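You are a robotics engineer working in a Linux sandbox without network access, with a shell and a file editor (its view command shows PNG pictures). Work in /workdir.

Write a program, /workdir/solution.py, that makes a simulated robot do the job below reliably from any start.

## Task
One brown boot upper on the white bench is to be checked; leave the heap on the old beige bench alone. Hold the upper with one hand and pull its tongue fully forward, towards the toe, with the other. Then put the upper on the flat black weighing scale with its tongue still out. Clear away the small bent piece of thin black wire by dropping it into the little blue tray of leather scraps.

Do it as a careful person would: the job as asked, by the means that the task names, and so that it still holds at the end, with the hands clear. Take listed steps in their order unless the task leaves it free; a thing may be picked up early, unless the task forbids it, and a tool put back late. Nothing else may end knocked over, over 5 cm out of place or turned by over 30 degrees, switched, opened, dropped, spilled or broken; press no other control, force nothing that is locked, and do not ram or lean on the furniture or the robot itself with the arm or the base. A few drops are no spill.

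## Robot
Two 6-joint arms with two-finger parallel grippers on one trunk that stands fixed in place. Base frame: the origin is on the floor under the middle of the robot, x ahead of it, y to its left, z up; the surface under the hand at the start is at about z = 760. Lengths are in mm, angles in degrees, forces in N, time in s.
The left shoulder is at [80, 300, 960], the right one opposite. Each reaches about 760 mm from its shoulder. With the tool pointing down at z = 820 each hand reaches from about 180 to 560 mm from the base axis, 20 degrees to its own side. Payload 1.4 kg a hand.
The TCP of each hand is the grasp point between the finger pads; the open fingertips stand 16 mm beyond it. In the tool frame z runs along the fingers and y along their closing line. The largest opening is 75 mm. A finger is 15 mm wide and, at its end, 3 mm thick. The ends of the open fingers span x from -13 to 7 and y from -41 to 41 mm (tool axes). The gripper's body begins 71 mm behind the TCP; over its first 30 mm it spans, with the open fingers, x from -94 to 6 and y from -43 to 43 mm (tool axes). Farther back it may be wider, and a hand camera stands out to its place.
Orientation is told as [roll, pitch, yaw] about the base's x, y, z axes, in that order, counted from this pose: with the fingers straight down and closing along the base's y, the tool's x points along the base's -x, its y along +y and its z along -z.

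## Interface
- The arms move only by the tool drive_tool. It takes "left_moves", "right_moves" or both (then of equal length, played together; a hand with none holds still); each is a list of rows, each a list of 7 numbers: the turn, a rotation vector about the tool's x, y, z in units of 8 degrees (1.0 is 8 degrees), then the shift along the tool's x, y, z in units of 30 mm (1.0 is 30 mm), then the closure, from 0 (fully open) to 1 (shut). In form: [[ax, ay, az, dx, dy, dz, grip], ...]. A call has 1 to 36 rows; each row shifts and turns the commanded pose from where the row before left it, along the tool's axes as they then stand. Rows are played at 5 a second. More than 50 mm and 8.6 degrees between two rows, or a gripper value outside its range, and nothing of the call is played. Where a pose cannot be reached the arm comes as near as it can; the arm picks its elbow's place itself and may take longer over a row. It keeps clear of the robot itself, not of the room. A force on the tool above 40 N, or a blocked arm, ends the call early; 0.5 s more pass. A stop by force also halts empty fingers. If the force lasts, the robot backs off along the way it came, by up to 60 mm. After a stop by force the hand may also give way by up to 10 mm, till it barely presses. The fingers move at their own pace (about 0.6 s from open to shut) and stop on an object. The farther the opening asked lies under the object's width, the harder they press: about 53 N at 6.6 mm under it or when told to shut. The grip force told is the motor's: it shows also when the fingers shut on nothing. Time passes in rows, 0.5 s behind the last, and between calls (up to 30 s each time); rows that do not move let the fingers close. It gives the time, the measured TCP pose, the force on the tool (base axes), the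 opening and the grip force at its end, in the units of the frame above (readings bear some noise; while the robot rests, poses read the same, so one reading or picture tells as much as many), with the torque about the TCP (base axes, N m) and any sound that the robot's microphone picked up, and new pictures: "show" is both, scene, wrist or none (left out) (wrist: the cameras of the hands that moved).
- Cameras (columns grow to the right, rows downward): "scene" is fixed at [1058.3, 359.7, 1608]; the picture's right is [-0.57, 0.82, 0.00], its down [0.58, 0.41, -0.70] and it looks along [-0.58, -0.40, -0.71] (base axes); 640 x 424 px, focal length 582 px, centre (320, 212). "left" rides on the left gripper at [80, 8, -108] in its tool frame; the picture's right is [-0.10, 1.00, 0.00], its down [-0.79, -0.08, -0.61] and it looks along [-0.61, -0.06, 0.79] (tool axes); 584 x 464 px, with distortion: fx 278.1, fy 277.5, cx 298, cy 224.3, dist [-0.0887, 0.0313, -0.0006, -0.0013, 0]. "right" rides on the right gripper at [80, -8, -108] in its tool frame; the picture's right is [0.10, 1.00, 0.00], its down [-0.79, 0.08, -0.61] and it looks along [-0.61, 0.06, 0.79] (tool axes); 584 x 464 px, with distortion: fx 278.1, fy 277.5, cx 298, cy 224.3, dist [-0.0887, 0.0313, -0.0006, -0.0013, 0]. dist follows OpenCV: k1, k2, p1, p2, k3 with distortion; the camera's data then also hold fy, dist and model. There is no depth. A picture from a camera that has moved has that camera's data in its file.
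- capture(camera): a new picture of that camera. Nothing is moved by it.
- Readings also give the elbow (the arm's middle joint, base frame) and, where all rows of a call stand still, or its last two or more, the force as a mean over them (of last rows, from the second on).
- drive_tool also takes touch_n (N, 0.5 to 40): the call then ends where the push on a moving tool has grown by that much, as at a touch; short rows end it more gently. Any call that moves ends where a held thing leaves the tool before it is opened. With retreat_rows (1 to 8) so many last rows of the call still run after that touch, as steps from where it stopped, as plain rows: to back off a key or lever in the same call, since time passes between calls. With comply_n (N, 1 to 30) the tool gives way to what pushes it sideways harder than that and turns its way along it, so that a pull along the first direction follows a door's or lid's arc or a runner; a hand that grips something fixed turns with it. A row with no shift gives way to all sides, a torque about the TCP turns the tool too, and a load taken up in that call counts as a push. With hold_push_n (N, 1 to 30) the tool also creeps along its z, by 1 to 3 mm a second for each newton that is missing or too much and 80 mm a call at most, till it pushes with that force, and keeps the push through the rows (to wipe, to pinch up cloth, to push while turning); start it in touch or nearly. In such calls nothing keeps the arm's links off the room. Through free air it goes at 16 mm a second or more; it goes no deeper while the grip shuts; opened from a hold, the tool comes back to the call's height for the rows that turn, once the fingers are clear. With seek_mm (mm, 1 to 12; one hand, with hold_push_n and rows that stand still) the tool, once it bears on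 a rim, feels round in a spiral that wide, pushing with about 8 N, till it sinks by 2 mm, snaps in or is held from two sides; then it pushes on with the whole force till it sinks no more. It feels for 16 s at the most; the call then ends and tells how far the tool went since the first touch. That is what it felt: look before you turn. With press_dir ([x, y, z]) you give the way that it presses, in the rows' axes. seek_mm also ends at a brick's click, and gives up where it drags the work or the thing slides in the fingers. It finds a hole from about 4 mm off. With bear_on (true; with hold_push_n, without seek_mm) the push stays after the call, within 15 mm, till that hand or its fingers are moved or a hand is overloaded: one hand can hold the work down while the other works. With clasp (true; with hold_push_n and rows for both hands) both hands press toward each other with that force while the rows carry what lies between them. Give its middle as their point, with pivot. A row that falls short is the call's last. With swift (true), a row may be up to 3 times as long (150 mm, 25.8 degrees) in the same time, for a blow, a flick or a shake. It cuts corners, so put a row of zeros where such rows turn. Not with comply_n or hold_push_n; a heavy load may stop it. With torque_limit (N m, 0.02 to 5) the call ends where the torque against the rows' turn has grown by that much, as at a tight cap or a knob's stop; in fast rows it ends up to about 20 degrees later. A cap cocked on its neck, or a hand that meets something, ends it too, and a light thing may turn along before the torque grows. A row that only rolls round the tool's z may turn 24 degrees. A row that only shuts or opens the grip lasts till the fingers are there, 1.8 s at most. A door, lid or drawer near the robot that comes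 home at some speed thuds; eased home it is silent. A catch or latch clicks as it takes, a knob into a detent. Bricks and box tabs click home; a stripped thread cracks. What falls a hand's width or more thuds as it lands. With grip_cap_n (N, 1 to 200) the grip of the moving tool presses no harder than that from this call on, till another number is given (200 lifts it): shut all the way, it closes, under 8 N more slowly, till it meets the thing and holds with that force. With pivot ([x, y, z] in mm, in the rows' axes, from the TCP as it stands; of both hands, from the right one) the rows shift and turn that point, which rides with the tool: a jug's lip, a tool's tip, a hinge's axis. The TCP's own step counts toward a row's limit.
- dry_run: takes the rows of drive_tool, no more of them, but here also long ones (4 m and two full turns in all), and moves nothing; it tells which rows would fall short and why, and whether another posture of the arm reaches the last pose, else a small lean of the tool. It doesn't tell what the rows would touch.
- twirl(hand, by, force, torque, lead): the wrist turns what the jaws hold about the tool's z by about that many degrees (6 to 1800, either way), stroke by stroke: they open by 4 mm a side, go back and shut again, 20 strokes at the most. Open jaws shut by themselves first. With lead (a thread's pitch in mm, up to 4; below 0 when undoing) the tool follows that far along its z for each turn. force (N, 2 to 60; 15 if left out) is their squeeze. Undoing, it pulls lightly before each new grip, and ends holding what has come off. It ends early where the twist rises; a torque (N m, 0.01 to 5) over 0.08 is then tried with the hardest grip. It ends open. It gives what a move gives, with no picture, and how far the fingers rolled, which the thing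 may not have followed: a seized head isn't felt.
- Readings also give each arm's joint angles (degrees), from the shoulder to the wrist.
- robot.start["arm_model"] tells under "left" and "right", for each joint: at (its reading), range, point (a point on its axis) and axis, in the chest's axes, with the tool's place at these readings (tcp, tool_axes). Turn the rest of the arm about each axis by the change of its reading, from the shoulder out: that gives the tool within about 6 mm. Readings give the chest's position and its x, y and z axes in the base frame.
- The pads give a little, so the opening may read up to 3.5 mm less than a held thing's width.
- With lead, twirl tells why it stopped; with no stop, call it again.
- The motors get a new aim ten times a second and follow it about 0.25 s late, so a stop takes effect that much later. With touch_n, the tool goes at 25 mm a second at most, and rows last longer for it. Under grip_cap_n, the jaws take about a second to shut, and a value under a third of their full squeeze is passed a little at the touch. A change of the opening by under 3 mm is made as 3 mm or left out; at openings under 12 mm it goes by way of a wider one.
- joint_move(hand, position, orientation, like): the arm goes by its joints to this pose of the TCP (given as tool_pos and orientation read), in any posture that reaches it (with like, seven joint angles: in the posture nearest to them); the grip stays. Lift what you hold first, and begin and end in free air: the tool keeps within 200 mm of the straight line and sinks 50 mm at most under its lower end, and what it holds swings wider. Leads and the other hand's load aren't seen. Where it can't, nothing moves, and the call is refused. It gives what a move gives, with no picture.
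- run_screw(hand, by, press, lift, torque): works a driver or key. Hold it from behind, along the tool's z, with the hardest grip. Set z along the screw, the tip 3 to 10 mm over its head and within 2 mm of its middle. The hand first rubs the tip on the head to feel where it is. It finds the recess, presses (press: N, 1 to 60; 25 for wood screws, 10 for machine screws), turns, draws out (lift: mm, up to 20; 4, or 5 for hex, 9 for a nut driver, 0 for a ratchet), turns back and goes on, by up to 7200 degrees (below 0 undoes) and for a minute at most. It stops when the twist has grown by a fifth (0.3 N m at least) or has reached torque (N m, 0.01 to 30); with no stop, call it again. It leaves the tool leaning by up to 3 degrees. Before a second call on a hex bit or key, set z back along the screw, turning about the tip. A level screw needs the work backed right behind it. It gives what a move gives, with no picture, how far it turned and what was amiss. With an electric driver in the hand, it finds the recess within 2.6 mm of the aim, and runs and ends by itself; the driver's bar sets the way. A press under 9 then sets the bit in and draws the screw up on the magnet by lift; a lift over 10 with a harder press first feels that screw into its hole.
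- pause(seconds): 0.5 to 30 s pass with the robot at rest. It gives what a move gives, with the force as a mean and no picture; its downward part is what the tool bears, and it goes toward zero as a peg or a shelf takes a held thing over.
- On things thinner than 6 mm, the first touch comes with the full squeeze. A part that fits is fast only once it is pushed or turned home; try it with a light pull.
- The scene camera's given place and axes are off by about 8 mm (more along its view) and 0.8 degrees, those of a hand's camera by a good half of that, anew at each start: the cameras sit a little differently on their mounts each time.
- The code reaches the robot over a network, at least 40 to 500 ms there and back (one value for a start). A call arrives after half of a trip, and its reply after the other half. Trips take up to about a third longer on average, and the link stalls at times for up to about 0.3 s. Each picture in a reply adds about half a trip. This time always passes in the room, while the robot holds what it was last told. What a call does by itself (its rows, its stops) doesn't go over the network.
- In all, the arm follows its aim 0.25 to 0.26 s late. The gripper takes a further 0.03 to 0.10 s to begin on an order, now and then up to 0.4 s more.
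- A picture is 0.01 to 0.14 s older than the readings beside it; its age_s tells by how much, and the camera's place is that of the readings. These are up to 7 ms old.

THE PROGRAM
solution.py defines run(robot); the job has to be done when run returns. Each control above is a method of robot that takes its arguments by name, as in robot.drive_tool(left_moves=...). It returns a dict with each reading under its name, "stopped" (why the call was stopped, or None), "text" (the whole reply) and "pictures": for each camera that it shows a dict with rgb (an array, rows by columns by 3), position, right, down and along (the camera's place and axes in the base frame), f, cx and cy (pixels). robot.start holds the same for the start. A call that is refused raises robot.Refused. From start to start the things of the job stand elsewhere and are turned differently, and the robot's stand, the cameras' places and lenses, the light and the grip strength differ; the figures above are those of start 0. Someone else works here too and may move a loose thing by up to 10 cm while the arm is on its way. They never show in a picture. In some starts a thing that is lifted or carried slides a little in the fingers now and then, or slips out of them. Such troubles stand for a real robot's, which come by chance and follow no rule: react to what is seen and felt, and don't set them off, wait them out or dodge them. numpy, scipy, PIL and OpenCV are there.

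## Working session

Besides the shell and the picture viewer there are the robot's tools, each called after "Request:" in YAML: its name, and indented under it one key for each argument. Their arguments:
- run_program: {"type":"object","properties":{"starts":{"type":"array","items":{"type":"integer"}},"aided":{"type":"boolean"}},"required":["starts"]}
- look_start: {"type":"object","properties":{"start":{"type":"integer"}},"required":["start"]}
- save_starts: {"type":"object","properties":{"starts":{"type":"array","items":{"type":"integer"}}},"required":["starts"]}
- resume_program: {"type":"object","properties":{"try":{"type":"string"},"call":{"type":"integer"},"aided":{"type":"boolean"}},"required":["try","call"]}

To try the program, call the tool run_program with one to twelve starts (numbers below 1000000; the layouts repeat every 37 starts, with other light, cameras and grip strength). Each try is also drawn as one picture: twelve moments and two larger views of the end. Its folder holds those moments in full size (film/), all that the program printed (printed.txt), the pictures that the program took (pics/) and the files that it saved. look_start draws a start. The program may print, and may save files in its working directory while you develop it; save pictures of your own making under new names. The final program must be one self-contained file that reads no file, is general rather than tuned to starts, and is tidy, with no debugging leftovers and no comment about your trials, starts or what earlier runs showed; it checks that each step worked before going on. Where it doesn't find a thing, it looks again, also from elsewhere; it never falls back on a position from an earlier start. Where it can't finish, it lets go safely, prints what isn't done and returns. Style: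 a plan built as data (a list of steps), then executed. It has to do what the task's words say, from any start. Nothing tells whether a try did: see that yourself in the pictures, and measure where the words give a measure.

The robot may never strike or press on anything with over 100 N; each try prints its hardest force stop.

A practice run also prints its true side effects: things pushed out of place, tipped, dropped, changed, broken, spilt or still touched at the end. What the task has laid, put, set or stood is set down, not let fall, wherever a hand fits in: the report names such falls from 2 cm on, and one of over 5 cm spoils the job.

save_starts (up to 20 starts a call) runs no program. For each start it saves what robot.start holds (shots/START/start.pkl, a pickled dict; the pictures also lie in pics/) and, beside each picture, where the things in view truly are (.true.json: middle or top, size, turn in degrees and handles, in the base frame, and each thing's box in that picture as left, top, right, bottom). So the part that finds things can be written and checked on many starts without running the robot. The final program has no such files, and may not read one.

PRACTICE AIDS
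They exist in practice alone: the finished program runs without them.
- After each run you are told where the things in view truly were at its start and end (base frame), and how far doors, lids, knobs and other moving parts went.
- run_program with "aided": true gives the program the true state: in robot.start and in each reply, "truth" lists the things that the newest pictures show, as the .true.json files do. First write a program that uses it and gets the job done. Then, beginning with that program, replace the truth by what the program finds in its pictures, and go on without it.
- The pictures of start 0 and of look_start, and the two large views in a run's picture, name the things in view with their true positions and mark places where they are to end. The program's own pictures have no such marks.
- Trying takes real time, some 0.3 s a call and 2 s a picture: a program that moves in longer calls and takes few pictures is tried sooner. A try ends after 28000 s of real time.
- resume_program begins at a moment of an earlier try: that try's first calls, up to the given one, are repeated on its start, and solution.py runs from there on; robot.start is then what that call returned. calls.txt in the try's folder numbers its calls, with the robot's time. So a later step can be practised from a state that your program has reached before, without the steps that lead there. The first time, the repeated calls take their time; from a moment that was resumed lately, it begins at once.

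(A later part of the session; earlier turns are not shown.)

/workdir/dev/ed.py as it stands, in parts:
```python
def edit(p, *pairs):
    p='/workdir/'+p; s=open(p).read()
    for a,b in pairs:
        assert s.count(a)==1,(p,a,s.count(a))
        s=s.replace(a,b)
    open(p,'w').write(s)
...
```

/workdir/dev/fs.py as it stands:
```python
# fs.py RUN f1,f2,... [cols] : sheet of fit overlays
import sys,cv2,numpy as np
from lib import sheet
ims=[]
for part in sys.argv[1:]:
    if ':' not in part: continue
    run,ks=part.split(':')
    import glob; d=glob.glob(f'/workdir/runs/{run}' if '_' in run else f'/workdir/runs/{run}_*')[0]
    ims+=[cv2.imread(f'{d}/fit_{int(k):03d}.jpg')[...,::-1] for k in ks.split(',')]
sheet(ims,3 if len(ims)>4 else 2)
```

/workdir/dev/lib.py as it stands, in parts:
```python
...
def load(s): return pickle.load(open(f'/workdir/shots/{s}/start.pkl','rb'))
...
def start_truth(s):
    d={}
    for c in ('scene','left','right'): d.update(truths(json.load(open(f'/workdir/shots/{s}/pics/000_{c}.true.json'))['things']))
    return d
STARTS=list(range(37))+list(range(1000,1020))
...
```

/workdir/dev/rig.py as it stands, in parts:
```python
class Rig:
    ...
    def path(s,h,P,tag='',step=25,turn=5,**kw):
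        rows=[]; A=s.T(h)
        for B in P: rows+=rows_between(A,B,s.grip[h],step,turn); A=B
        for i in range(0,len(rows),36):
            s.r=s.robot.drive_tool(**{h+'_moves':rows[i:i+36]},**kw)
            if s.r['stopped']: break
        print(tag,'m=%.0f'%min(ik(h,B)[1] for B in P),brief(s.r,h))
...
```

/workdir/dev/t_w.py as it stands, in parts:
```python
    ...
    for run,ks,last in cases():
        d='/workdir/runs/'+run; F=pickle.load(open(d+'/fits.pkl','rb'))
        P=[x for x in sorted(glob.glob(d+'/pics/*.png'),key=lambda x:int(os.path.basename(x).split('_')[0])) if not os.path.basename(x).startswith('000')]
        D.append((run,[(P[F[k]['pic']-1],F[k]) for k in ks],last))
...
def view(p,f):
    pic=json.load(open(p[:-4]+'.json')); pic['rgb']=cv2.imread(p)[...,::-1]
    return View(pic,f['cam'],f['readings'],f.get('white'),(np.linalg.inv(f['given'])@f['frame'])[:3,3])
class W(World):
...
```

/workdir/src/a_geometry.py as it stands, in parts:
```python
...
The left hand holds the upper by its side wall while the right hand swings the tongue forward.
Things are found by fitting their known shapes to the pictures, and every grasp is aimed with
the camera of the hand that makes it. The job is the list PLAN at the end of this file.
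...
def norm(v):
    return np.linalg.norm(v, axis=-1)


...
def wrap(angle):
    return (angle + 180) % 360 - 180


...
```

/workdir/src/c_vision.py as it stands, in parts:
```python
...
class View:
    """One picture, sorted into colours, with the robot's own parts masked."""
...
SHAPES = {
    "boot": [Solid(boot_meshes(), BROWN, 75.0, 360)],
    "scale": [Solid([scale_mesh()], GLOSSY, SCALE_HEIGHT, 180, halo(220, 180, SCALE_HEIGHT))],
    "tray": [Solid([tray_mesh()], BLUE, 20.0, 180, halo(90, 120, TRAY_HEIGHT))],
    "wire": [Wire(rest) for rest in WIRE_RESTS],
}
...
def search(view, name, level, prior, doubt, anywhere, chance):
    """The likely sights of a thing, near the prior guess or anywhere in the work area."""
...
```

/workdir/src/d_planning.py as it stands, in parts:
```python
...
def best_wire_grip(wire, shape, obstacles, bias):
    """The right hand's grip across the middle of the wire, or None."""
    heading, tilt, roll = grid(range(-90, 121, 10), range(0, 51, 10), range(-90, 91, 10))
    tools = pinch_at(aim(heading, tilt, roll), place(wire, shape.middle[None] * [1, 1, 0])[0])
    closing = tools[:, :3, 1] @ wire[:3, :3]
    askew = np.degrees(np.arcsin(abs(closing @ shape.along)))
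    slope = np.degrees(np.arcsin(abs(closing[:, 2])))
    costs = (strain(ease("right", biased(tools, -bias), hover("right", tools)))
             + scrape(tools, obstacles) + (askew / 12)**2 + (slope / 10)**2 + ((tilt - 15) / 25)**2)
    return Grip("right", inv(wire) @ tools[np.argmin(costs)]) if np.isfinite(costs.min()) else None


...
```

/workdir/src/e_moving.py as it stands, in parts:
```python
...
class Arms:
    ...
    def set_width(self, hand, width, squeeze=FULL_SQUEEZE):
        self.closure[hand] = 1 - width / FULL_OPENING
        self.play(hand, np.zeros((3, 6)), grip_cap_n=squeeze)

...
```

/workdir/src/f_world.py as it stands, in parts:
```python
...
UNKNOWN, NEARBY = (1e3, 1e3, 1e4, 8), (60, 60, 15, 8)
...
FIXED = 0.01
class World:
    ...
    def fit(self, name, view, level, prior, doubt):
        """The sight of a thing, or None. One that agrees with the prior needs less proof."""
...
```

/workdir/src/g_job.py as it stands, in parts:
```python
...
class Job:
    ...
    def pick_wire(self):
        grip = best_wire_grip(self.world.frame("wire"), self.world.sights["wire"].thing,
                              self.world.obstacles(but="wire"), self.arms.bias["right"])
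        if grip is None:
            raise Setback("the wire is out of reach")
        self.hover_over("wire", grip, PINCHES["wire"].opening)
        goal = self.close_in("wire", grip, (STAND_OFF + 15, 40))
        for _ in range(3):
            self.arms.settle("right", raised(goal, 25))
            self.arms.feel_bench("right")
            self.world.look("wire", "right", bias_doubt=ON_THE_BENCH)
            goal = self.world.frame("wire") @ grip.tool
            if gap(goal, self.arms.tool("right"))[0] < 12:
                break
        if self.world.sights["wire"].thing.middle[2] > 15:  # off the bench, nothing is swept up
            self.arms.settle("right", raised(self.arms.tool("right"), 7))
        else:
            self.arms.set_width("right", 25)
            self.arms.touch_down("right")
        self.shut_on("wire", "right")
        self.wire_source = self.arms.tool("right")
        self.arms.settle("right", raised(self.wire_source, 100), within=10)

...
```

```bash
cd /workdir/dev; export OMP_NUM_THREADS=1 OPENBLAS_NUM_THREADS=1; cat > t_w3.py <<'E'
# wire search anywhere: at the starts, and in the end pictures that have no wire
from t_w import *
w=W(); t0=time.time(); res=[]
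d10=np.array((*UNKNOWN,FIXED,FIXED,FIXED,FIXED,FIXED,FIXED))
for s in STARTS:
    st=load(s); v=View(st['pictures']['scene'],'scene',st); T=start_truth(s)
    if 'wire' not in T: continue
    r=w.fit('wire',v,760.,np.r_[600,np.zeros(9)],d10)
    if r is None: res.append(f'{s}:none')
    else:
        k=SHAPES['wire'].index(r.thing); e=norm(r.guess[:2]-T['wire'][:2])
        if k or e>35 or abs(wrap(r.guess[2]-T['wire'][2]))>15: res.append(f'{s}:rest{k} e{e:.0f} q{r.quality:.2f}')
print(res,time.time()-t0); Q=[]
for d in sorted(glob.glob('/workdir/runs/02[3-6]*')):
    F=pickle.load(open(d+'/fits.pkl','rb'))
    if len(F)>200: continue
    P=[x for x in sorted(glob.glob(d+'/pics/*.png'),key=lambda x:int(os.path.basename(x).split('_')[0])) if not os.path.basename(x).startswith('000')]
    for f in F[-2:]:
        S=search(view(P[f['pic']-1],f),'wire',760.,f['prior'],np.array(f['doubt']),True,w.chance); b=max(S,key=lambda s:s.quality)
        Q.append((round(float(b.quality),2),round(float(f['q']),2),f['cam'],SHAPES['wire'].index(b.thing) if b.thing else -1,b.guess[:2].round().tolist(),d[-8:]))
for q in sorted(Q)[-8:]: print(q)
E
timeout 570 python t_w3.py
```

```text
['2:none', '15:none', '17:none', '28:none', '1000:rest0 e39 q0.99', '1009:none', '1010:none'] 120.59369587898254
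(0.61, 0.64, 'right', 2, [841.0, 276.0], 'start129')
(0.62, 0.62, 'scene', 1, [511.0, 344.0], 'start140')
(0.63, 0.52, 'scene', 3, [419.0, 169.0], 'start135')
(0.64, 0.54, 'scene', 3, [327.0, -345.0], 'start129')
(0.65, 0.62, 'right', 2, [779.0, 288.0], 'start121')
(0.68, 0.7, 'right', 2, [896.0, 396.0], 'start117')
(0.72, 0.72, 'right', 0, [907.0, 161.0], 'start114')
(0.72, 0.73, 'scene', 0, [603.0, 301.0], 'start117')
```

```bash
cd /workdir; grep -v "^   c.*n1 \|boot/\|tray/\|scale/" runs/027_start127/log.txt | sed "s/{'grip.*//" | cut -c1-120 | awk '/^pick_wire/{n++} n<=2 || n>=6' | head -75
```

```text
   c7 t292 n8 r[278 -340 1008][0 -10 0] F[-3 -1 -3] w74.9 m14   
   c9 t296 n8 r[322 -170 1030][-0 -24 10] F[2 0 1] w74.9 m24   
   c13 t305 n8 r[328 -79 1042][-0 -11 30] F[-6 -6 -6] w74.9 m6   
   c17 t314 n9 r[496 -231 1013][-1 -33 1] F[9 3 4] w74.9 m17   
   c20 t320 n9 r[280 -339 1012][1 -12 -1] F[5 -1 3] w74.9 m15   
find_wire
  f10 wire/scene q0.98 [596 -214 -20 0] b[0.5 0.0 -0.0]  T[600 -212 783 -151] 
pick_wire
   c23 t331 n16 r[541 -212 980][2 -31 -1] F[0 -0 0] w74.9 m11   
   c25 t333 n3 r[544 -210 979][2 -32 -1] F[-6 -1 -0] w65.9 m11 
  f11 wire/right q0.98 [624 -196 -15 0] b[-11.5 0.7 2.1]  T[600 -212 783 -151] 
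   c27 t338 n9 r[584 -194 868][-1 -32 4] F[-9 -2 0] w65.9 m14   
  f12 wire/right q0.84 [618 -191 -21 0] b[-6.5 5.6 1.7]  T[600 -212 783 -151] 
   c29 t344 n4 r[607 -186 819][-7 -32 2] F[-3 -1 1] w65.9 m9   
  f13 wire/right q0.63 [640 -193 -14 0] b[15.5 9.3 -4.0]  T[600 -212 783 -151] 
!! Setback the wire is out of reach
recover
   c31 t352 n12 r[541 -189 946][-7 -30 2] F[-5 -1 -4] w65.9 m12   
   c32 t356 n16 r[280 -338 998][-10 -7 1] F[4 2 3] w65.9 m15   
  f16 wire/scene q0.98 [596 -214 -20 0] b[0.5 0.0 -0.0]  T[600 -212 783 -151] 
pick_wire
   c35 t367 n16 r[529 -212 962][-11 -35 7] F[3 2 2] w65.9 m19   
   c37 t369 n3 r[531 -209 961][-11 -36 7] F[-1 -0 2] w65.9 m19 
  f17 wire/right q0.95 [638 -185 -16 0] b[-18.0 3.1 -2.6]  T[600 -212 783 -151] 
   c39 t373 n8 r[582 -184 860][-5 -37 6] F[-7 -2 -0] w65.9 m19   
  f18 wire/right q0.74 [648 -188 -18 0] b[5.1 8.0 -4.6]  T[600 -212 783 -151] 
   c41 t378 n5 r[633 -182 804][-8 -36 7] F[-10 -3 0] w65.9 m8   
  f19 wire/right q0.51 NO [711 -364 -22 1] b[15.5 5.7 -6.0]  T[593 -178 771 -97] 
!! Setback the right hand does not see the wire where it was
recover
   c44 t385 n14 r[557 -188 954][-10 -33 8] F[-0 -1 -2] w65.9 m10   
   c45 t389 n16 r[281 -337 1009][-8 -6 1] F[3 -0 3] w65.9 m12   
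  f22 wire/scene q0.99 [590 -187 -98 0] b[0.5 0.0 -0.0]  T[593 -178 771 -97] 
pick_wire
   c69 t453 n16 r[488 -178 976][9 -31 -70] F[0 -0 1] w65.9 m10   
   c71 t456 n3 r[489 -179 969][8 -32 -70] F[-5 -3 -2] w65.9 m10 
  f35 wire/right q0.94 [603 -162 -98 -0] b[-13.4 -0.1 2.6]  T[593 -178 771 -97] 
   c73 t460 n10 r[580 -135 870][19 -27 -74] F[6 4 2] w65.9 m7   
  f36 wire/right q0.98 [598 -172 -97 -0] b[-14.1 -1.6 4.8]  T[593 -178 771 -97] 
   c75 t464 n4 r[589 -160 821][21 -25 -75] F[5 2 -0] w65.9 m13   
  f37 wire/right q0.96 [595 -175 -98 -0] b[-14.5 -1.7 5.6]  T[593 -178 771 -97] 
   c77 t466 n2 r[604 -178 821][23 -26 -76] F[-8 -2 1] w65.9 m13   
   c79 t470 n8 r[608 -176 800][23 -26 -76] F[-6 -1 4] w65.9 m13 {'hold_push_n': 3}  
   c80 t472 n8 r[608 -177 799][23 -26 -76] F[-8 -2 6] w66.2 m13 {'hold_push_n': 3}  
  f38 wire/right q0.94 [599 -177 -84 -0] b[-14.5 -1.4 5.1]  T[599 -180 771 -84] 
   c82 t476 n3 r[610 -176 795][23 -26 -76] F[-1 1 4] w25.2 m13 
   c83 t478 n8 r[610 -176 794][23 -26 -75] F[-6 -1 5] w25.6 m13 {'hold_push_n': 3}  
shut_on wire right
   c84 t479 n3 r[612 -174 795][24 -25 -76] F[-5 -2 4] w0.0 m13 
!! Setback the right hand missed the wire
recover
   c85 t483 n16 r[522 -160 964][21 -25 -75] F[-1 -2 -3] w0.0 m14   
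   c86 t486 n10 r[437 -148 1065][22 -25 -75] F[5 3 4] w0.0 m12   
   c87 t490 n16 r[279 -341 1026][1 -15 -0] F[5 1 4] w0.0 m14   
  f41 wire/scene q1.00 [603 -187 -79 -0] b[0.5 0.0 -0.0]  T[606 -178 771 -77] 
pick_wire
   c90 t498 n12 r[497 -177 992][12 -31 -54] F[-9 -5 -4] w0.0 m14   
   c92 t501 n3 r[500 -175 989][12 -31 -54] F[-4 -1 -2] w66.2 m13 
  f42 wire/right q1.00 [612 -169 -78 -0] b[-13.1 -1.2 5.3]  T[606 -178 771 -77] 
   c94 t506 n11 r[592 -140 872][12 -32 -54] F[-13 -6 -2] w66.2 m5   
  f43 wire/right q0.97 [607 -170 -76 -0] b[-18.7 -2.8 5.8]  T[606 -178 771 -77] 
   c99 t512 n3 r[603 -153 845][15 -32 -53] F[-3 -0 2] w66.2 m8   
   c100 t513 n2 r[600 -155 830][13 -31 -52] F[0 0 1] w66.2 m8   
  f44 wire/right q0.93 [609 -174 -77 -0] b[-15.0 -1.4 4.7]  T[606 -178 771 -77] 
   c102 t516 n2 r[617 -170 814][11 -31 -52] F[-13 -4 0] w66.2 m5   
   c105 t520 n8 r[621 -172 799][11 -31 -52] F[-0 0 2] w66.2 m4 {'hold_push_n': 3}  
   c106 t522 n8 r[620 -172 792][11 -31 -52] F[-3 0 5] w66.2 m5 {'hold_push_n': 3}  
  f45 wire/right q0.90 [609 -171 -73 -0] b[-13.2 -1.2 5.3]  T[608 -176 771 -75] 
   c108 t526 n3 r[616 -177 789][9 -32 -51] F[1 1 6] w24.8 m5 
   c109 t528 n8 r[616 -177 789][9 -32 -51] F[-6 -2 4] w24.8 m5 {'hold_push_n': 3}  
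shut_on wire right
   c110 t529 n3 r[625 -174 790][11 -32 -52] F[-3 -1 4] w2.5 m5 
   c111 t532 n7 r[624 -176 876][11 -32 -52] F[-6 -3 -1] w2.5 m0   
drop_wire
   c114 t537 n12 r[618 -254 902][1 -50 3] F[8 2 0] w2.5 m24   
```

```bash
cd /workdir/dev; python fs.py 027_start127:12,13,19,37,38,45
```

```text
(no output)
```

View /workdir/viz/a.png

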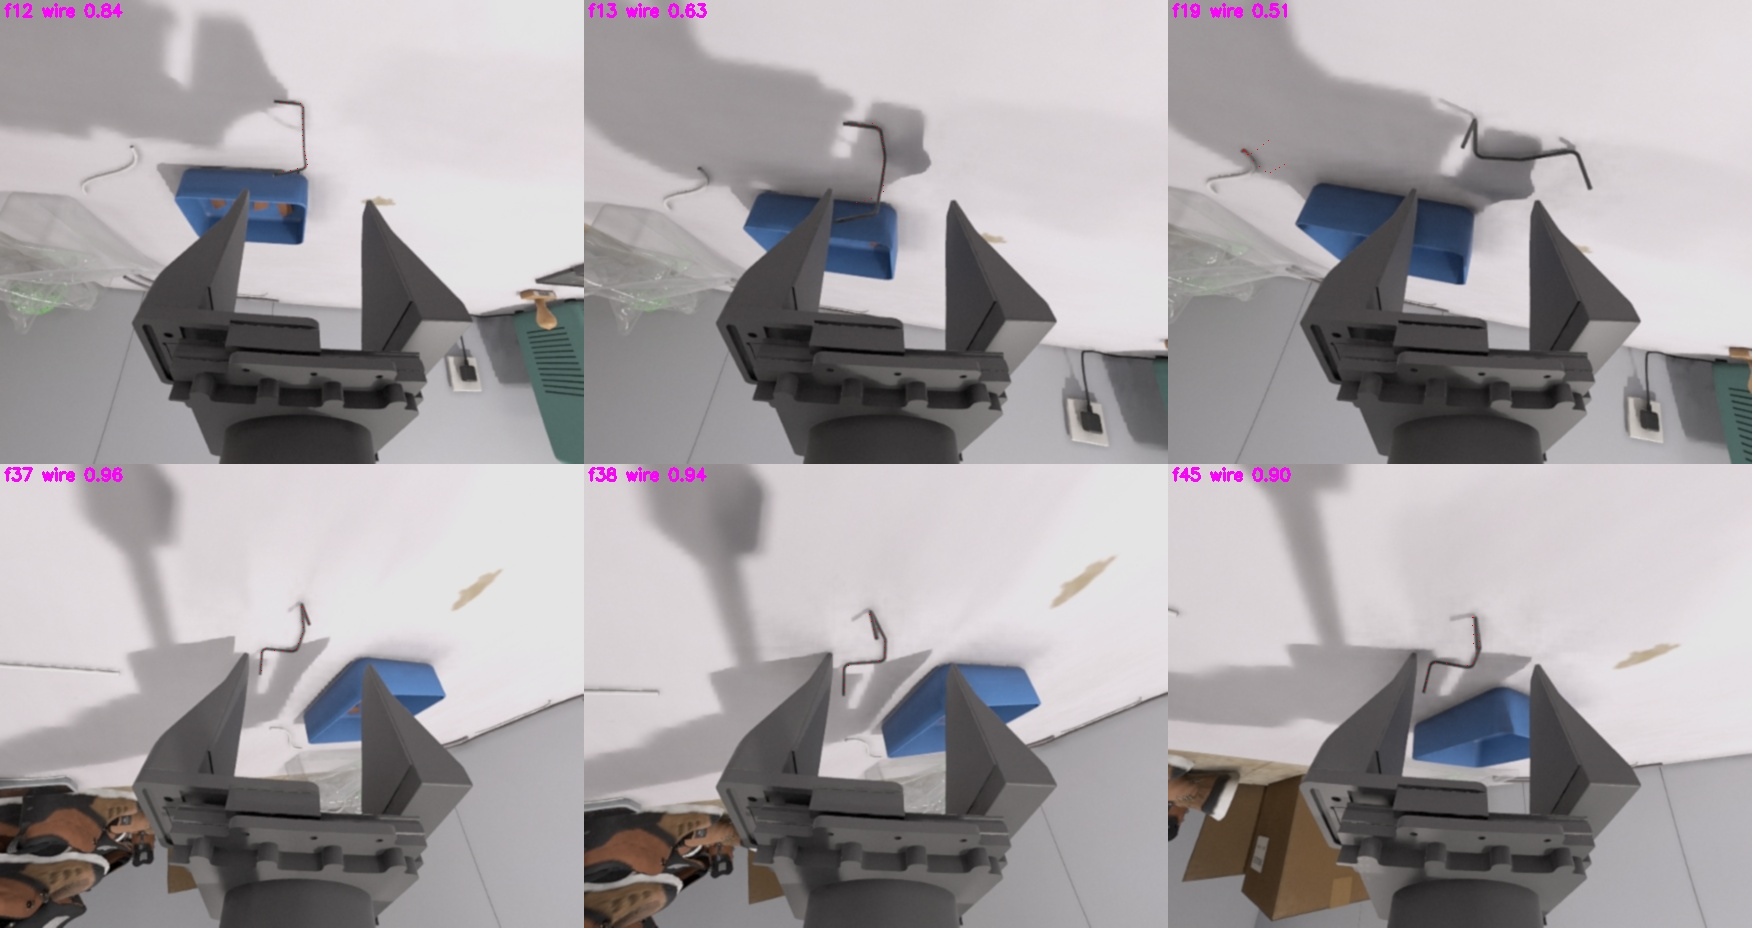

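```bash
cd /workdir/dev; python - <<'E'
from ed import *
edit('src/d_planning.py',
("""    slope = np.degrees(np.arcsin(abs(closing[:, 2])))
""","""    slope = np.degrees(np.arcsin(abs(closing[:, 2]))) / (3 + shape.middle[2] / 3)
"""),("+ (slope / 10)**2 +","+ slope**2 +"))
edit('src/g_job.py',('self.arms.set_width("right", 25)','self.arms.set_width("right", 20)'))
E
./build.sh debug
```

```text
1704 lines
```

Request:
run_program:
  starts: [127,140,143,144,145,146,147,149]
  aided: true

```text
start 127: the program ran to its end; ended at 288 s after 160 calls; force stops 0; side effects: none; picture: runs/028_start127/film.png
truly, at the start (base frame, mm): boot upper middle [591.0, 8.0, 827.0], turned 169.0 degrees; boot tongue middle [589.0, 10.0, 869.0], turned to -0.0 degrees (shut 0.0, open 75.0); kitchen scale pan top [469.0, 210.0, 778.0], turned -90.0 degrees; bent wire tie middle [550.0, -208.0, 774.0], turned -13.0 degrees; scrap tray middle [706.0, -246.0, 777.0], turned 5.0 degrees; kitchen scale tare button middle [365.0, 155.0, 779.0], slid to -0.0 (shut 0.0, open 2.0); strip of arrow stickers middle [263.0, -245.0, 764.0], its own corners [[248.0, -156.0, 760.0], [232.0, -330.0, 760.0], [275.0, -334.0, 771.0], [291.0, -160.0, 771.0]], 89% lying open; kitchen scale middle [451.0, 210.0, 769.0], turned -90.0 degrees; long white string middle [369.0, -386.0, 761.0]; zero key middle [560.0, 333.0, 816.0], slid to -0.0 (shut 0.0, open 6.0)
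truly, at the end (base frame, mm): boot upper middle [475.0, 210.0, 845.0], turned -18.0 degrees; boot tongue middle [547.0, 185.0, 889.0], turned to 75.0 degrees (shut 0.0, open 75.0); kitchen scale pan top [469.0, 210.0, 778.0], turned -90.0 degrees; bent wire tie middle [709.0, -239.0, 777.0], turned -2.0 degrees; scrap tray middle [706.0, -246.0, 777.0], turned 5.0 degrees; strip of arrow stickers middle [263.0, -245.0, 764.0], its own corners [[248.0, -156.0, 760.0], [232.0, -330.0, 760.0], [275.0, -334.0, 771.0], [291.0, -160.0, 771.0]], 89% lying open; long white string middle [369.0, -386.0, 761.0]; kitchen scale middle [451.0, 210.0, 769.0], turned -90.0 degrees; zero key middle [560.0, 333.0, 816.0], slid to -0.0 (shut 0.0, open 6.0); count key middle [560.0, 365.0, 816.0], slid to -0.0 (shut 0.0, open 6.0); mobile phone middle [344.0, -590.0, 765.0], turned -88.0 degrees
truly, parts that move: boot tongue turns from 0 (shut) to 75 (open) degrees: -0 at the start, -0 to 75 on the way, 75 at the end; kitchen scale tare button slides from 0 (shut) to 2 (open) mm: -0 at the start, -0 to -0 on the way, -0 at the end; zero key slides from 0 (shut) to 6 (open) mm: -0 at the start, -0 to -0 on the way, -0 at the end; count key slides from 0 (shut) to 6 (open) mm: -0 at the start, -0 to -0 on the way, -0 at the end
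All steps are done and checked.

start 140: the program ran to its end; ended at 304 s after 158 calls; force stops 0; side effects: none; picture: runs/028_start140/film.png
truly, at the start (base frame, mm): boot upper middle [662.0, -55.0, 827.0], turned -176.0 degrees; boot tongue middle [659.0, -54.0, 869.0], turned to -0.0 degrees (shut 0.0, open 75.0); kitchen scale pan top [590.0, 160.0, 778.0], turned -90.0 degrees; bent wire tie middle [532.0, -214.0, 774.0], turned -52.0 degrees; scrap tray middle [702.0, -211.0, 777.0], turned 98.0 degrees; strip of arrow stickers middle [313.0, -295.0, 764.0], its own corners [[298.0, -206.0, 760.0], [282.0, -380.0, 760.0], [325.0, -384.0, 771.0], [341.0, -210.0, 771.0]], 89% lying open; kitchen scale tare button middle [486.0, 105.0, 779.0], slid to -0.0 (shut 0.0, open 2.0); count key middle [610.0, 315.0, 816.0], slid to -0.0 (shut 0.0, open 6.0); zero key middle [610.0, 283.0, 816.0], slid to -0.0 (shut 0.0, open 6.0); long white string middle [419.0, -436.0, 761.0]; kitchen scale middle [572.0, 160.0, 769.0], turned -90.0 degrees
truly, at the end (base frame, mm): boot upper middle [594.0, 156.0, 845.0], turned -18.0 degrees; boot tongue middle [666.0, 131.0, 889.0], turned to 75.0 degrees (shut 0.0, open 75.0); kitchen scale pan top [590.0, 160.0, 778.0], turned -90.0 degrees; bent wire tie middle [713.0, -217.0, 777.0], turned -9.0 degrees; scrap tray middle [702.0, -211.0, 777.0], turned 98.0 degrees; strip of arrow stickers middle [312.0, -295.0, 764.0], its own corners [[295.0, -206.0, 760.0], [283.0, -381.0, 760.0], [326.0, -384.0, 771.0], [338.0, -209.0, 771.0]], 89% lying open; long white string middle [419.0, -436.0, 761.0]; kitchen scale tare button middle [486.0, 105.0, 779.0], slid to -0.0 (shut 0.0, open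 2.0); kitchen scale middle [572.0, 160.0, 769.0], turned -90.0 degrees; mobile phone middle [394.0, -641.0, 765.0], turned -88.0 degrees
truly, parts that move: boot tongue turns from 0 (shut) to 75 (open) degrees: -0 at the start, -0 to 75 on the way, 75 at the end; kitchen scale tare button slides from 0 (shut) to 2 (open) mm: -0 at the start, -0 to -0 on the way, -0 at the end; count key slides from 0 (shut) to 6 (open) mm: -0 at the start, -0 to -0 on the way, -0 at the end; zero key slides from 0 (shut) to 6 (open) mm: -0 at the start, -0 to -0 on the way, -0 at the end
All steps are done and checked.

start 143: the program ran to its end; ended at 429 s after 237 calls; force stops 0; side effects: none; picture: runs/028_start143/film.png
truly, at the start (base frame, mm): boot upper middle [481.0, -34.0, 827.0], turned 177.0 degrees; boot tongue middle [479.0, -33.0, 869.0], turned to -0.0 degrees (shut 0.0, open 75.0); kitchen scale pan top [513.0, 210.0, 778.0], turned -90.0 degrees; bent wire tie middle [528.0, -200.0, 774.0], turned -175.0 degrees; scrap tray middle [720.0, -246.0, 777.0], turned -13.0 degrees; strip of arrow stickers middle [213.0, -245.0, 764.0], its own corners [[198.0, -156.0, 760.0], [182.0, -330.0, 760.0], [225.0, -334.0, 771.0], [241.0, -160.0, 771.0]], 89% lying open; zero key middle [510.0, 333.0, 816.0], slid to -0.0 (shut 0.0, open 6.0); count key middle [510.0, 365.0, 816.0], slid to -0.0 (shut 0.0, open 6.0); kitchen scale tare button middle [409.0, 155.0, 779.0], slid to -0.0 (shut 0.0, open 2.0); kitchen scale middle [495.0, 210.0, 769.0], turned -90.0 degrees; long white string middle [319.0, -386.0, 761.0]
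truly, at the end (base frame, mm): boot upper middle [521.0, 208.0, 845.0], turned -20.0 degrees; boot tongue middle [592.0, 181.0, 889.0], turned to 75.0 degrees (shut 0.0, open 75.0); kitchen scale pan top [513.0, 210.0, 778.0], turned -90.0 degrees; bent wire tie middle [742.0, -258.0, 777.0], turned -156.0 degrees; scrap tray middle [720.0, -246.0, 777.0], turned -13.0 degrees; long white string middle [314.0, -383.0, 761.0]; strip of arrow stickers middle [213.0, -245.0, 764.0], its own corners [[198.0, -156.0, 760.0], [182.0, -330.0, 760.0], [225.0, -334.0, 771.0], [241.0, -160.0, 771.0]], 89% lying open; zero key middle [510.0, 333.0, 816.0], slid to -0.0 (shut 0.0, open 6.0); mobile phone middle [294.0, -590.0, 765.0], turned -88.0 degrees; kitchen scale middle [495.0, 210.0, 769.0], turned -90.0 degrees; boot upper middle [309.0, -777.0, 915.0], turned -50.0 degrees; white string scrap middle [641.0, -389.0, 762.0]
truly, parts that move: boot tongue turns from 0 (shut) to 75 (open) degrees: -0 at the start, -0 to 75 on the way, 75 at the end; zero key slides from 0 (shut) to 6 (open) mm: -0 at the start, -0 to -0 on the way, -0 at the end; count key slides from 0 (shut) to 6 (open) mm: -0 at the start, -0 to -0 on the way, -0 at the end; kitchen scale tare button slides from 0 (shut) to 2 (open) mm: -0 at the start, -0 to -0 on the way, -0 at the end
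Setback in 'bring the upper within the left hand's reach': the right hand does not see the boot where it was.
Setback in 'pick up the wire': the right hand did not get to its place.
All steps are done and checked.

start 144: the program ran to its end; ended at 301 s after 169 calls; force stops 0; side effects: none; picture: runs/028_start144/film.png
truly, at the start (base frame, mm): boot upper middle [599.0, -33.0, 827.0], turned 165.0 degrees; boot tongue middle [597.0, -31.0, 869.0], turned to -0.0 degrees (shut 0.0, open 75.0); kitchen scale pan top [542.0, 210.0, 778.0], turned -90.0 degrees; bent wire tie middle [409.0, -184.0, 774.0], turned -85.0 degrees; scrap tray middle [681.0, -237.0, 777.0], turned 127.0 degrees; strip of arrow stickers middle [313.0, -245.0, 764.0], its own corners [[298.0, -156.0, 760.0], [282.0, -330.0, 760.0], [325.0, -334.0, 771.0], [341.0, -160.0, 771.0]], 89% lying open; kitchen scale tare button middle [438.0, 155.0, 779.0], slid to -0.0 (shut 0.0, open 2.0); kitchen scale middle [524.0, 210.0, 769.0], turned -90.0 degrees; long white string middle [419.0, -386.0, 761.0]
truly, at the end (base frame, mm): boot upper middle [550.0, 208.0, 845.0], turned -19.0 degrees; boot tongue middle [621.0, 182.0, 889.0], turned to 75.0 degrees (shut 0.0, open 75.0); kitchen scale pan top [542.0, 210.0, 778.0], turned -90.0 degrees; bent wire tie middle [701.0, -230.0, 777.0], turned 1.0 degrees; scrap tray middle [681.0, -237.0, 777.0], turned 127.0 degrees; strip of arrow stickers middle [313.0, -245.0, 764.0], its own corners [[298.0, -156.0, 760.0], [282.0, -330.0, 760.0], [325.0, -334.0, 771.0], [341.0, -160.0, 771.0]], 89% lying open; long white string middle [419.0, -386.0, 761.0]; kitchen scale tare button middle [438.0, 155.0, 779.0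], slid to -0.0 (shut 0.0, open 2.0); mobile phone middle [394.0, -591.0, 765.0], turned -88.0 degrees; kitchen scale middle [524.0, 210.0, 769.0], turned -90.0 degrees; zero key middle [610.0, 333.0, 816.0], slid to -0.0 (shut 0.0, open 6.0); count key middle [610.0, 365.0, 816.0], slid to -0.0 (shut 0.0, open 6.0); boot upper middle [409.0, -777.0, 915.0], turned -50.0 degrees; leather offcut middle [646.0, -252.0, 765.0], turned 135.0 degrees
truly, parts that move: boot tongue turns from 0 (shut) to 75 (open) degrees: -0 at the start, -0 to 75 on the way, 75 at the end; kitchen scale tare button slides from 0 (shut) to 2 (open) mm: -0 at the start, -0 to -0 on the way, -0 at the end; zero key slides from 0 (shut) to 6 (open) mm: -0 at the start, -0 to -0 on the way, -0 at the end; count key slides from 0 (shut) to 6 (open) mm: -0 at the start, -0 to -0 on the way, -0 at the end
All steps are done and checked.

start 145: the program ran to its end; ended at 262 s after 150 calls; force stops 0; side effects: none; picture: runs/028_start145/film.png
truly, at the start (base frame, mm): boot upper middle [568.0, -9.0, 827.0], turned 178.0 degrees; boot tongue middle [566.0, -8.0, 869.0], turned to -0.0 degrees (shut 0.0, open 75.0); kitchen scale pan top [474.0, 210.0, 778.0], turned -90.0 degrees; bent wire tie middle [349.0, -176.0, 774.0], turned -83.0 degrees; scrap tray middle [498.0, -156.0, 777.0], turned -84.0 degrees; long white string middle [369.0, -386.0, 761.0]; strip of arrow stickers middle [263.0, -245.0, 764.0], its own corners [[248.0, -156.0, 760.0], [232.0, -330.0, 760.0], [275.0, -334.0, 771.0], [291.0, -159.0, 771.0]], 89% lying open; leather offcut middle [463.0, -161.0, 765.0], turned -85.0 degrees; leather offcut middle [487.0, -166.0, 765.0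], turned -83.0 degrees; leather offcut middle [510.0, -155.0, 765.0], turned -93.0 degrees; leather offcut middle [535.0, -161.0, 765.0], turned -76.0 degrees; kitchen scale tare button middle [370.0, 155.0, 779.0], slid to -0.0 (shut 0.0, open 2.0); white string scrap middle [691.0, -389.0, 762.0]; kitchen scale middle [456.0, 210.0, 769.0], turned -90.0 degrees; zero key middle [560.0, 333.0, 816.0], slid to -0.0 (shut 0.0, open 6.0)
truly, at the end (base frame, mm): boot upper middle [481.0, 210.0, 845.0], turned -20.0 degrees; boot tongue middle [553.0, 182.0, 889.0], turned to 75.0 degrees (shut 0.0, open 75.0); kitchen scale pan top [474.0, 210.0, 778.0], turned -90.0 degrees; bent wire tie middle [503.0, -154.0, 777.0], turned 17.0 degrees; scrap tray middle [497.0, -157.0, 777.0], turned -84.0 degrees; strip of arrow stickers middle [263.0, -245.0, 764.0], its own corners [[248.0, -156.0, 760.0], [232.0, -330.0, 760.0], [275.0, -334.0, 771.0], [291.0, -159.0, 771.0]], 89% lying open; long white string middle [369.0, -386.0, 761.0]; kitchen scale tare button middle [370.0, 155.0, 779.0], slid to -0.0 (shut 0.0, open 2.0); kitchen scale middle [456.0, 210.0, 769.0], turned -90.0 degrees; zero key middle [560.0, 333.0, 816.0], slid to -0.0 (shut 0.0, open 6.0); count key middle [560.0, 365.0, 816.0], slid to -0.0 (shut 0.0, open 6.0); leather offcut middle [462.0, -162.0, 765.0], turned -85.0 degrees; mobile phone middle [344.0, -590.0, 765.0], turned -88.0 degrees; leather offcut middle [487.0, -166.0, 765.0], turned -83.0 degrees; leather offcut middle [510.0, -156.0, 765.0], turned -93.0 degrees; leather offcut middle [535.0, -161.0, 765.0], turned -76.0 degrees
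truly, parts that move: boot tongue turns from 0 (shut) to 75 (open) degrees: -0 at the start, -0 to 75 on the way, 75 at the end; kitchen scale tare button slides from 0 (shut) to 2 (open) mm: -0 at the start, -0 to -0 on the way, -0 at the end; zero key slides from 0 (shut) to 6 (open) mm: -0 at the start, -0 to -0 on the way, -0 at the end; count key slides from 0 (shut) to 6 (open) mm: -0 at the start, -0 to -0 on the way, -0 at the end
All steps are done and checked.

start 146: the program ran to its end; ended at 221 s after 122 calls; force stops 0; side effects: none; picture: runs/028_start146/film.png
truly, at the start (base frame, mm): boot upper middle [562.0, 21.0, 827.0], turned -3.0 degrees; boot tongue middle [564.0, 20.0, 869.0], turned to -0.0 degrees (shut 0.0, open 75.0); kitchen scale pan top [541.0, 210.0, 778.0], turned -90.0 degrees; bent wire tie middle [451.0, -210.0, 774.0], turned -123.0 degrees; scrap tray middle [588.0, -258.0, 777.0], turned 50.0 degrees; strip of arrow stickers middle [263.0, -245.0, 764.0], its own corners [[248.0, -156.0, 760.0], [232.0, -330.0, 760.0], [275.0, -334.0, 771.0], [291.0, -159.0, 771.0]], 89% lying open; kitchen scale tare button middle [437.0, 155.0, 779.0], slid to -0.0 (shut 0.0, open 2.0); kitchen scale middle [523.0, 210.0, 769.0], turned -90.0 degrees; long white string middle [369.0, -386.0, 761.0]; leather offcut middle [566.0, -228.0, 765.0], turned 58.0 degrees; zero key middle [560.0, 333.0, 816.0], slid to -0.0 (shut 0.0, open 6.0); leather offcut middle [579.0, -249.0, 765.0], turned 41.0 degrees
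truly, at the end (base frame, mm): boot upper middle [548.0, 210.0, 845.0], turned -20.0 degrees; boot tongue middle [619.0, 183.0, 889.0], turned to 75.0 degrees (shut 0.0, open 75.0); kitchen scale pan top [541.0, 210.0, 778.0], turned -90.0 degrees; bent wire tie middle [609.0, -255.0, 777.0], turned 164.0 degrees; scrap tray middle [588.0, -258.0, 777.0], turned 50.0 degrees; strip of arrow stickers middle [263.0, -245.0, 764.0], its own corners [[248.0, -156.0, 760.0], [232.0, -330.0, 760.0], [275.0, -334.0, 771.0], [291.0, -159.0, 771.0]], 89% lying open; long white string middle [369.0, -386.0, 761.0]; kitchen scale tare button middle [437.0, 155.0, 779.0], slid to -0.0 (shut 0.0, open 2.0); zero key middle [560.0, 333.0, 816.0], slid to -0.0 (shut 0.0, open 6.0); count key middle [560.0, 365.0, 816.0], slid to -0.0 (shut 0.0, open 6.0); mobile phone middle [344.0, -590.0, 765.0], turned -88.0 degrees; kitchen scale middle [523.0, 210.0, 769.0], turned -90.0 degrees; leather offcut middle [566.0, -228.0, 765.0], turned 58.0 degrees; leather offcut middle [579.0, -249.0, 765.0], turned 41.0 degrees; leather offcut middle [602.0, -259.0, 765.0], turned 51.0 degrees; leather offcut middle [616.0, -280.0, 765.0], turned 49.0 degrees
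truly, parts that move: boot tongue turns from 0 (shut) to 75 (open) degrees: -0 at the start, -0 to 75 on the way, 75 at the end; kitchen scale tare button slides from 0 (shut) to 2 (open) mm: -0 at the start, -0 to -0 on the way, -0 at the end; zero key slides from 0 (shut) to 6 (open) mm: -0 at the start, -0 to -0 on the way, -0 at the end; count key slides from 0 (shut) to 6 (open) mm: -0 at the start, -0 to -0 on the way, -0 at the end
All steps are done and checked.

start 147: the program ran to its end; ended at 363 s after 212 calls; force stops 0; side effects: none; picture: runs/028_start147/film.png
truly, at the start (base frame, mm): boot upper middle [462.0, -70.0, 827.0], turned 100.0 degrees; boot tongue middle [463.0, -67.0, 869.0], turned to -0.0 degrees (shut 0.0, open 75.0); kitchen scale pan top [468.0, 221.0, 778.0], turned -90.0 degrees; bent wire tie middle [419.0, -267.0, 774.0], turned 27.0 degrees; scrap tray middle [726.0, -269.0, 777.0], turned -148.0 degrees; kitchen scale tare button middle [364.0, 166.0, 779.0], slid to -0.0 (shut 0.0, open 2.0); kitchen scale middle [450.0, 221.0, 769.0], turned -90.0 degrees; strip of arrow stickers middle [313.0, -295.0, 764.0], its own corners [[298.0, -206.0, 760.0], [282.0, -380.0, 760.0], [325.0, -384.0, 771.0], [341.0, -209.0, 771.0]], 89% lying open; zero key middle [610.0, 283.0, 816.0], slid to -0.0 (shut 0.0, open 6.0); count key middle [610.0, 315.0, 816.0], slid to -0.0 (shut 0.0, open 6.0); long white string middle [419.0, -436.0, 761.0]
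truly, at the end (base frame, mm): boot upper middle [474.0, 224.0, 845.0], turned -19.0 degrees; boot tongue middle [546.0, 198.0, 889.0], turned to 75.0 degrees (shut 0.0, open 75.0); bent wire tie middle [735.0, -257.0, 777.0], turned 1.0 degrees; scrap tray middle [726.0, -269.0, 777.0], turned -148.0 degrees; strip of arrow stickers middle [313.0, -295.0, 764.0], its own corners [[298.0, -206.0, 760.0], [282.0, -380.0, 760.0], [325.0, -384.0, 771.0], [341.0, -209.0, 771.0]], 89% lying open; kitchen scale middle [450.0, 221.0, 769.0], turned -90.0 degrees; long white string middle [419.0, -436.0, 761.0]; count key middle [610.0, 315.0, 816.0], slid to -0.0 (shut 0.0, open 6.0); zero key middle [610.0, 283.0, 816.0], slid to -0.0 (shut 0.0, open 6.0); mobile phone middle [394.0, -640.0, 765.0], turned -88.0 degrees
truly, parts that move: boot tongue turns from 0 (shut) to 75 (open) degrees: -0 at the start, -0 to 75 on the way, 75 at the end; kitchen scale tare button slides from 0 (shut) to 2 (open) mm: -0 at the start, -0 to -0 on the way, -0 at the end; zero key slides from 0 (shut) to 6 (open) mm: -0 at the start, -0 to -0 on the way, -0 at the end; count key slides from 0 (shut) to 6 (open) mm: -0 at the start, -0 to -0 on the way, -0 at the end
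Setback in 'bring the upper within the left hand's reach': a move was stopped (stopped in row 2 (right hand): the held thing left the tool; the commanded pose is now the measured one).
Setback in 'put the upper on the scale': a move was stopped (stopped in row 6 (left hand): the held thing left the tool; the commanded pose is now the measured one).
Setback in 'put the upper on the scale': a move was stopped (stopped in row 5 (left hand): the held thing left the tool; the commanded pose is now the measured one).
All steps are done and checked.

start 149: the program ran to its end; ended at 325 s after 162 calls; force stops 0; side effects: none; picture: runs/028_start149/film.png
truly, at the start (base frame, mm): boot upper middle [498.0, 23.0, 827.0], turned -171.0 degrees; boot tongue middle [495.0, 24.0, 869.0], turned to -0.0 degrees (shut 0.0, open 75.0); kitchen scale pan top [575.0, 260.0, 778.0], turned -90.0 degrees; bent wire tie middle [592.0, -286.0, 774.0], turned -116.0 degrees; scrap tray middle [806.0, -143.0, 777.0], turned -48.0 degrees; strip of arrow stickers middle [263.0, -195.0, 764.0], its own corners [[248.0, -106.0, 760.0], [232.0, -280.0, 760.0], [275.0, -284.0, 771.0], [291.0, -110.0, 771.0]], 89% lying open; kitchen scale tare button middle [471.0, 205.0, 779.0], slid to -0.0 (shut 0.0, open 2.0); long white string middle [369.0, -336.0, 761.0]; kitchen scale middle [557.0, 260.0, 769.0], turned -90.0 degrees
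truly, at the end (base frame, mm): boot upper middle [579.0, 259.0, 845.0], turned -21.0 degrees; boot tongue middle [650.0, 231.0, 889.0], turned to 75.0 degrees (shut 0.0, open 75.0); kitchen scale pan top [575.0, 260.0, 778.0], turned -90.0 degrees; bent wire tie middle [805.0, -121.0, 779.0], turned 86.0 degrees; scrap tray middle [806.0, -143.0, 777.0], turned -48.0 degrees; long white string middle [369.0, -336.0, 761.0]; strip of arrow stickers middle [262.0, -195.0, 764.0], its own corners [[245.0, -106.0, 760.0], [233.0, -281.0, 760.0], [276.0, -284.0, 771.0], [288.0, -109.0, 771.0]], 89% lying open; kitchen scale tare button middle [471.0, 205.0, 779.0], slid to -0.0 (shut 0.0, open 2.0); mobile phone middle [344.0, -540.0, 765.0], turned -88.0 degrees; zero key middle [560.0, 383.0, 816.0], slid to -0.0 (shut 0.0, open 6.0); count key middle [560.0, 415.0, 816.0], slid to -0.0 (shut 0.0, open 6.0); kitchen scale middle [557.0, 260.0, 769.0], turned -90.0 degrees; boot upper middle [359.0, -727.0, 915.0], turned -50.0 degrees; boot tongue middle [379.0, -741.0, 941.0], turned to -0.0 degrees (shut -50.0, open 20.0)
truly, parts that move: boot tongue turns from 0 (shut) to 75 (open) degrees: -0 at the start, -0 to 75 on the way, 75 at the end; kitchen scale tare button slides from 0 (shut) to 2 (open) mm: -0 at the start, -0 to -0 on the way, -0 at the end; boot tongue turns from 0 (shut) to 75 (open) degrees: -0 at the start, -0 to -0 on the way, -0 at the end; boot tongue turns from -50 (shut) to 20 (open) degrees: -0 at the start, -0 to -0 on the way, -0 at the end; zero key slides from 0 (shut) to 6 (open) mm: -0 at the start, -0 to -0 on the way, -0 at the end; count key slides from 0 (shut) to 6 (open) mm: -0 at the start, -0 to -0 on the way, -0 at the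 end; boot tongue turns from 0 (shut) to 75 (open) degrees: 9.7 at the start, 9.7 to 9.7 on the way, 9.7 at the end; boot tongue turns from 0 (shut) to 75 (open) degrees: 9.7 at the start, 9.7 to 9.7 on the way, 9.7 at the end
Setback in 'drop the wire into the tray': the tray is out of reach.
All steps are done and checked.
```

```bash
cd /workdir; ls; wc -l src/*.py; cat dev/build.sh; ls runs | tail -20
```

```text
dev
pics
runs
shots
solution.py
src
start0
viz
  235 src/a_geometry.py
  137 src/b_shapes.py
  366 src/c_vision.py
  233 src/d_planning.py
  129 src/e_moving.py
  176 src/f_world.py
  355 src/g_job.py
 1631 total
#!/bin/bash
# build.sh [debug [experiment.py]]
cd /workdir
python - "$1" "$2" <<'PY'
import glob,sys
parts=[open(f).read().strip('\n') for f in sorted(glob.glob('/workdir/src/[a-y]_*.py'))]
s='\n\n\n'.join(parts)+'\n'
if sys.argv[1]: s+=open('/workdir/dev/z_debug.py').read()
if sys.argv[2]: s+=open('/workdir/dev/'+sys.argv[2]).read()
compile(s,'solution.py','exec'); open('/workdir/solution.py','w').write(s); print(len(s.split('\n')),'lines')
PY
025_start130
025_start132
025_start133
025_start136
025_start137
026_start127
026_start130
026_start138
026_start139
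026_start140
026_start141
027_start127
028_start127
028_start140
028_start143
028_start144
028_start145
028_start146
028_start147
028_start149
```

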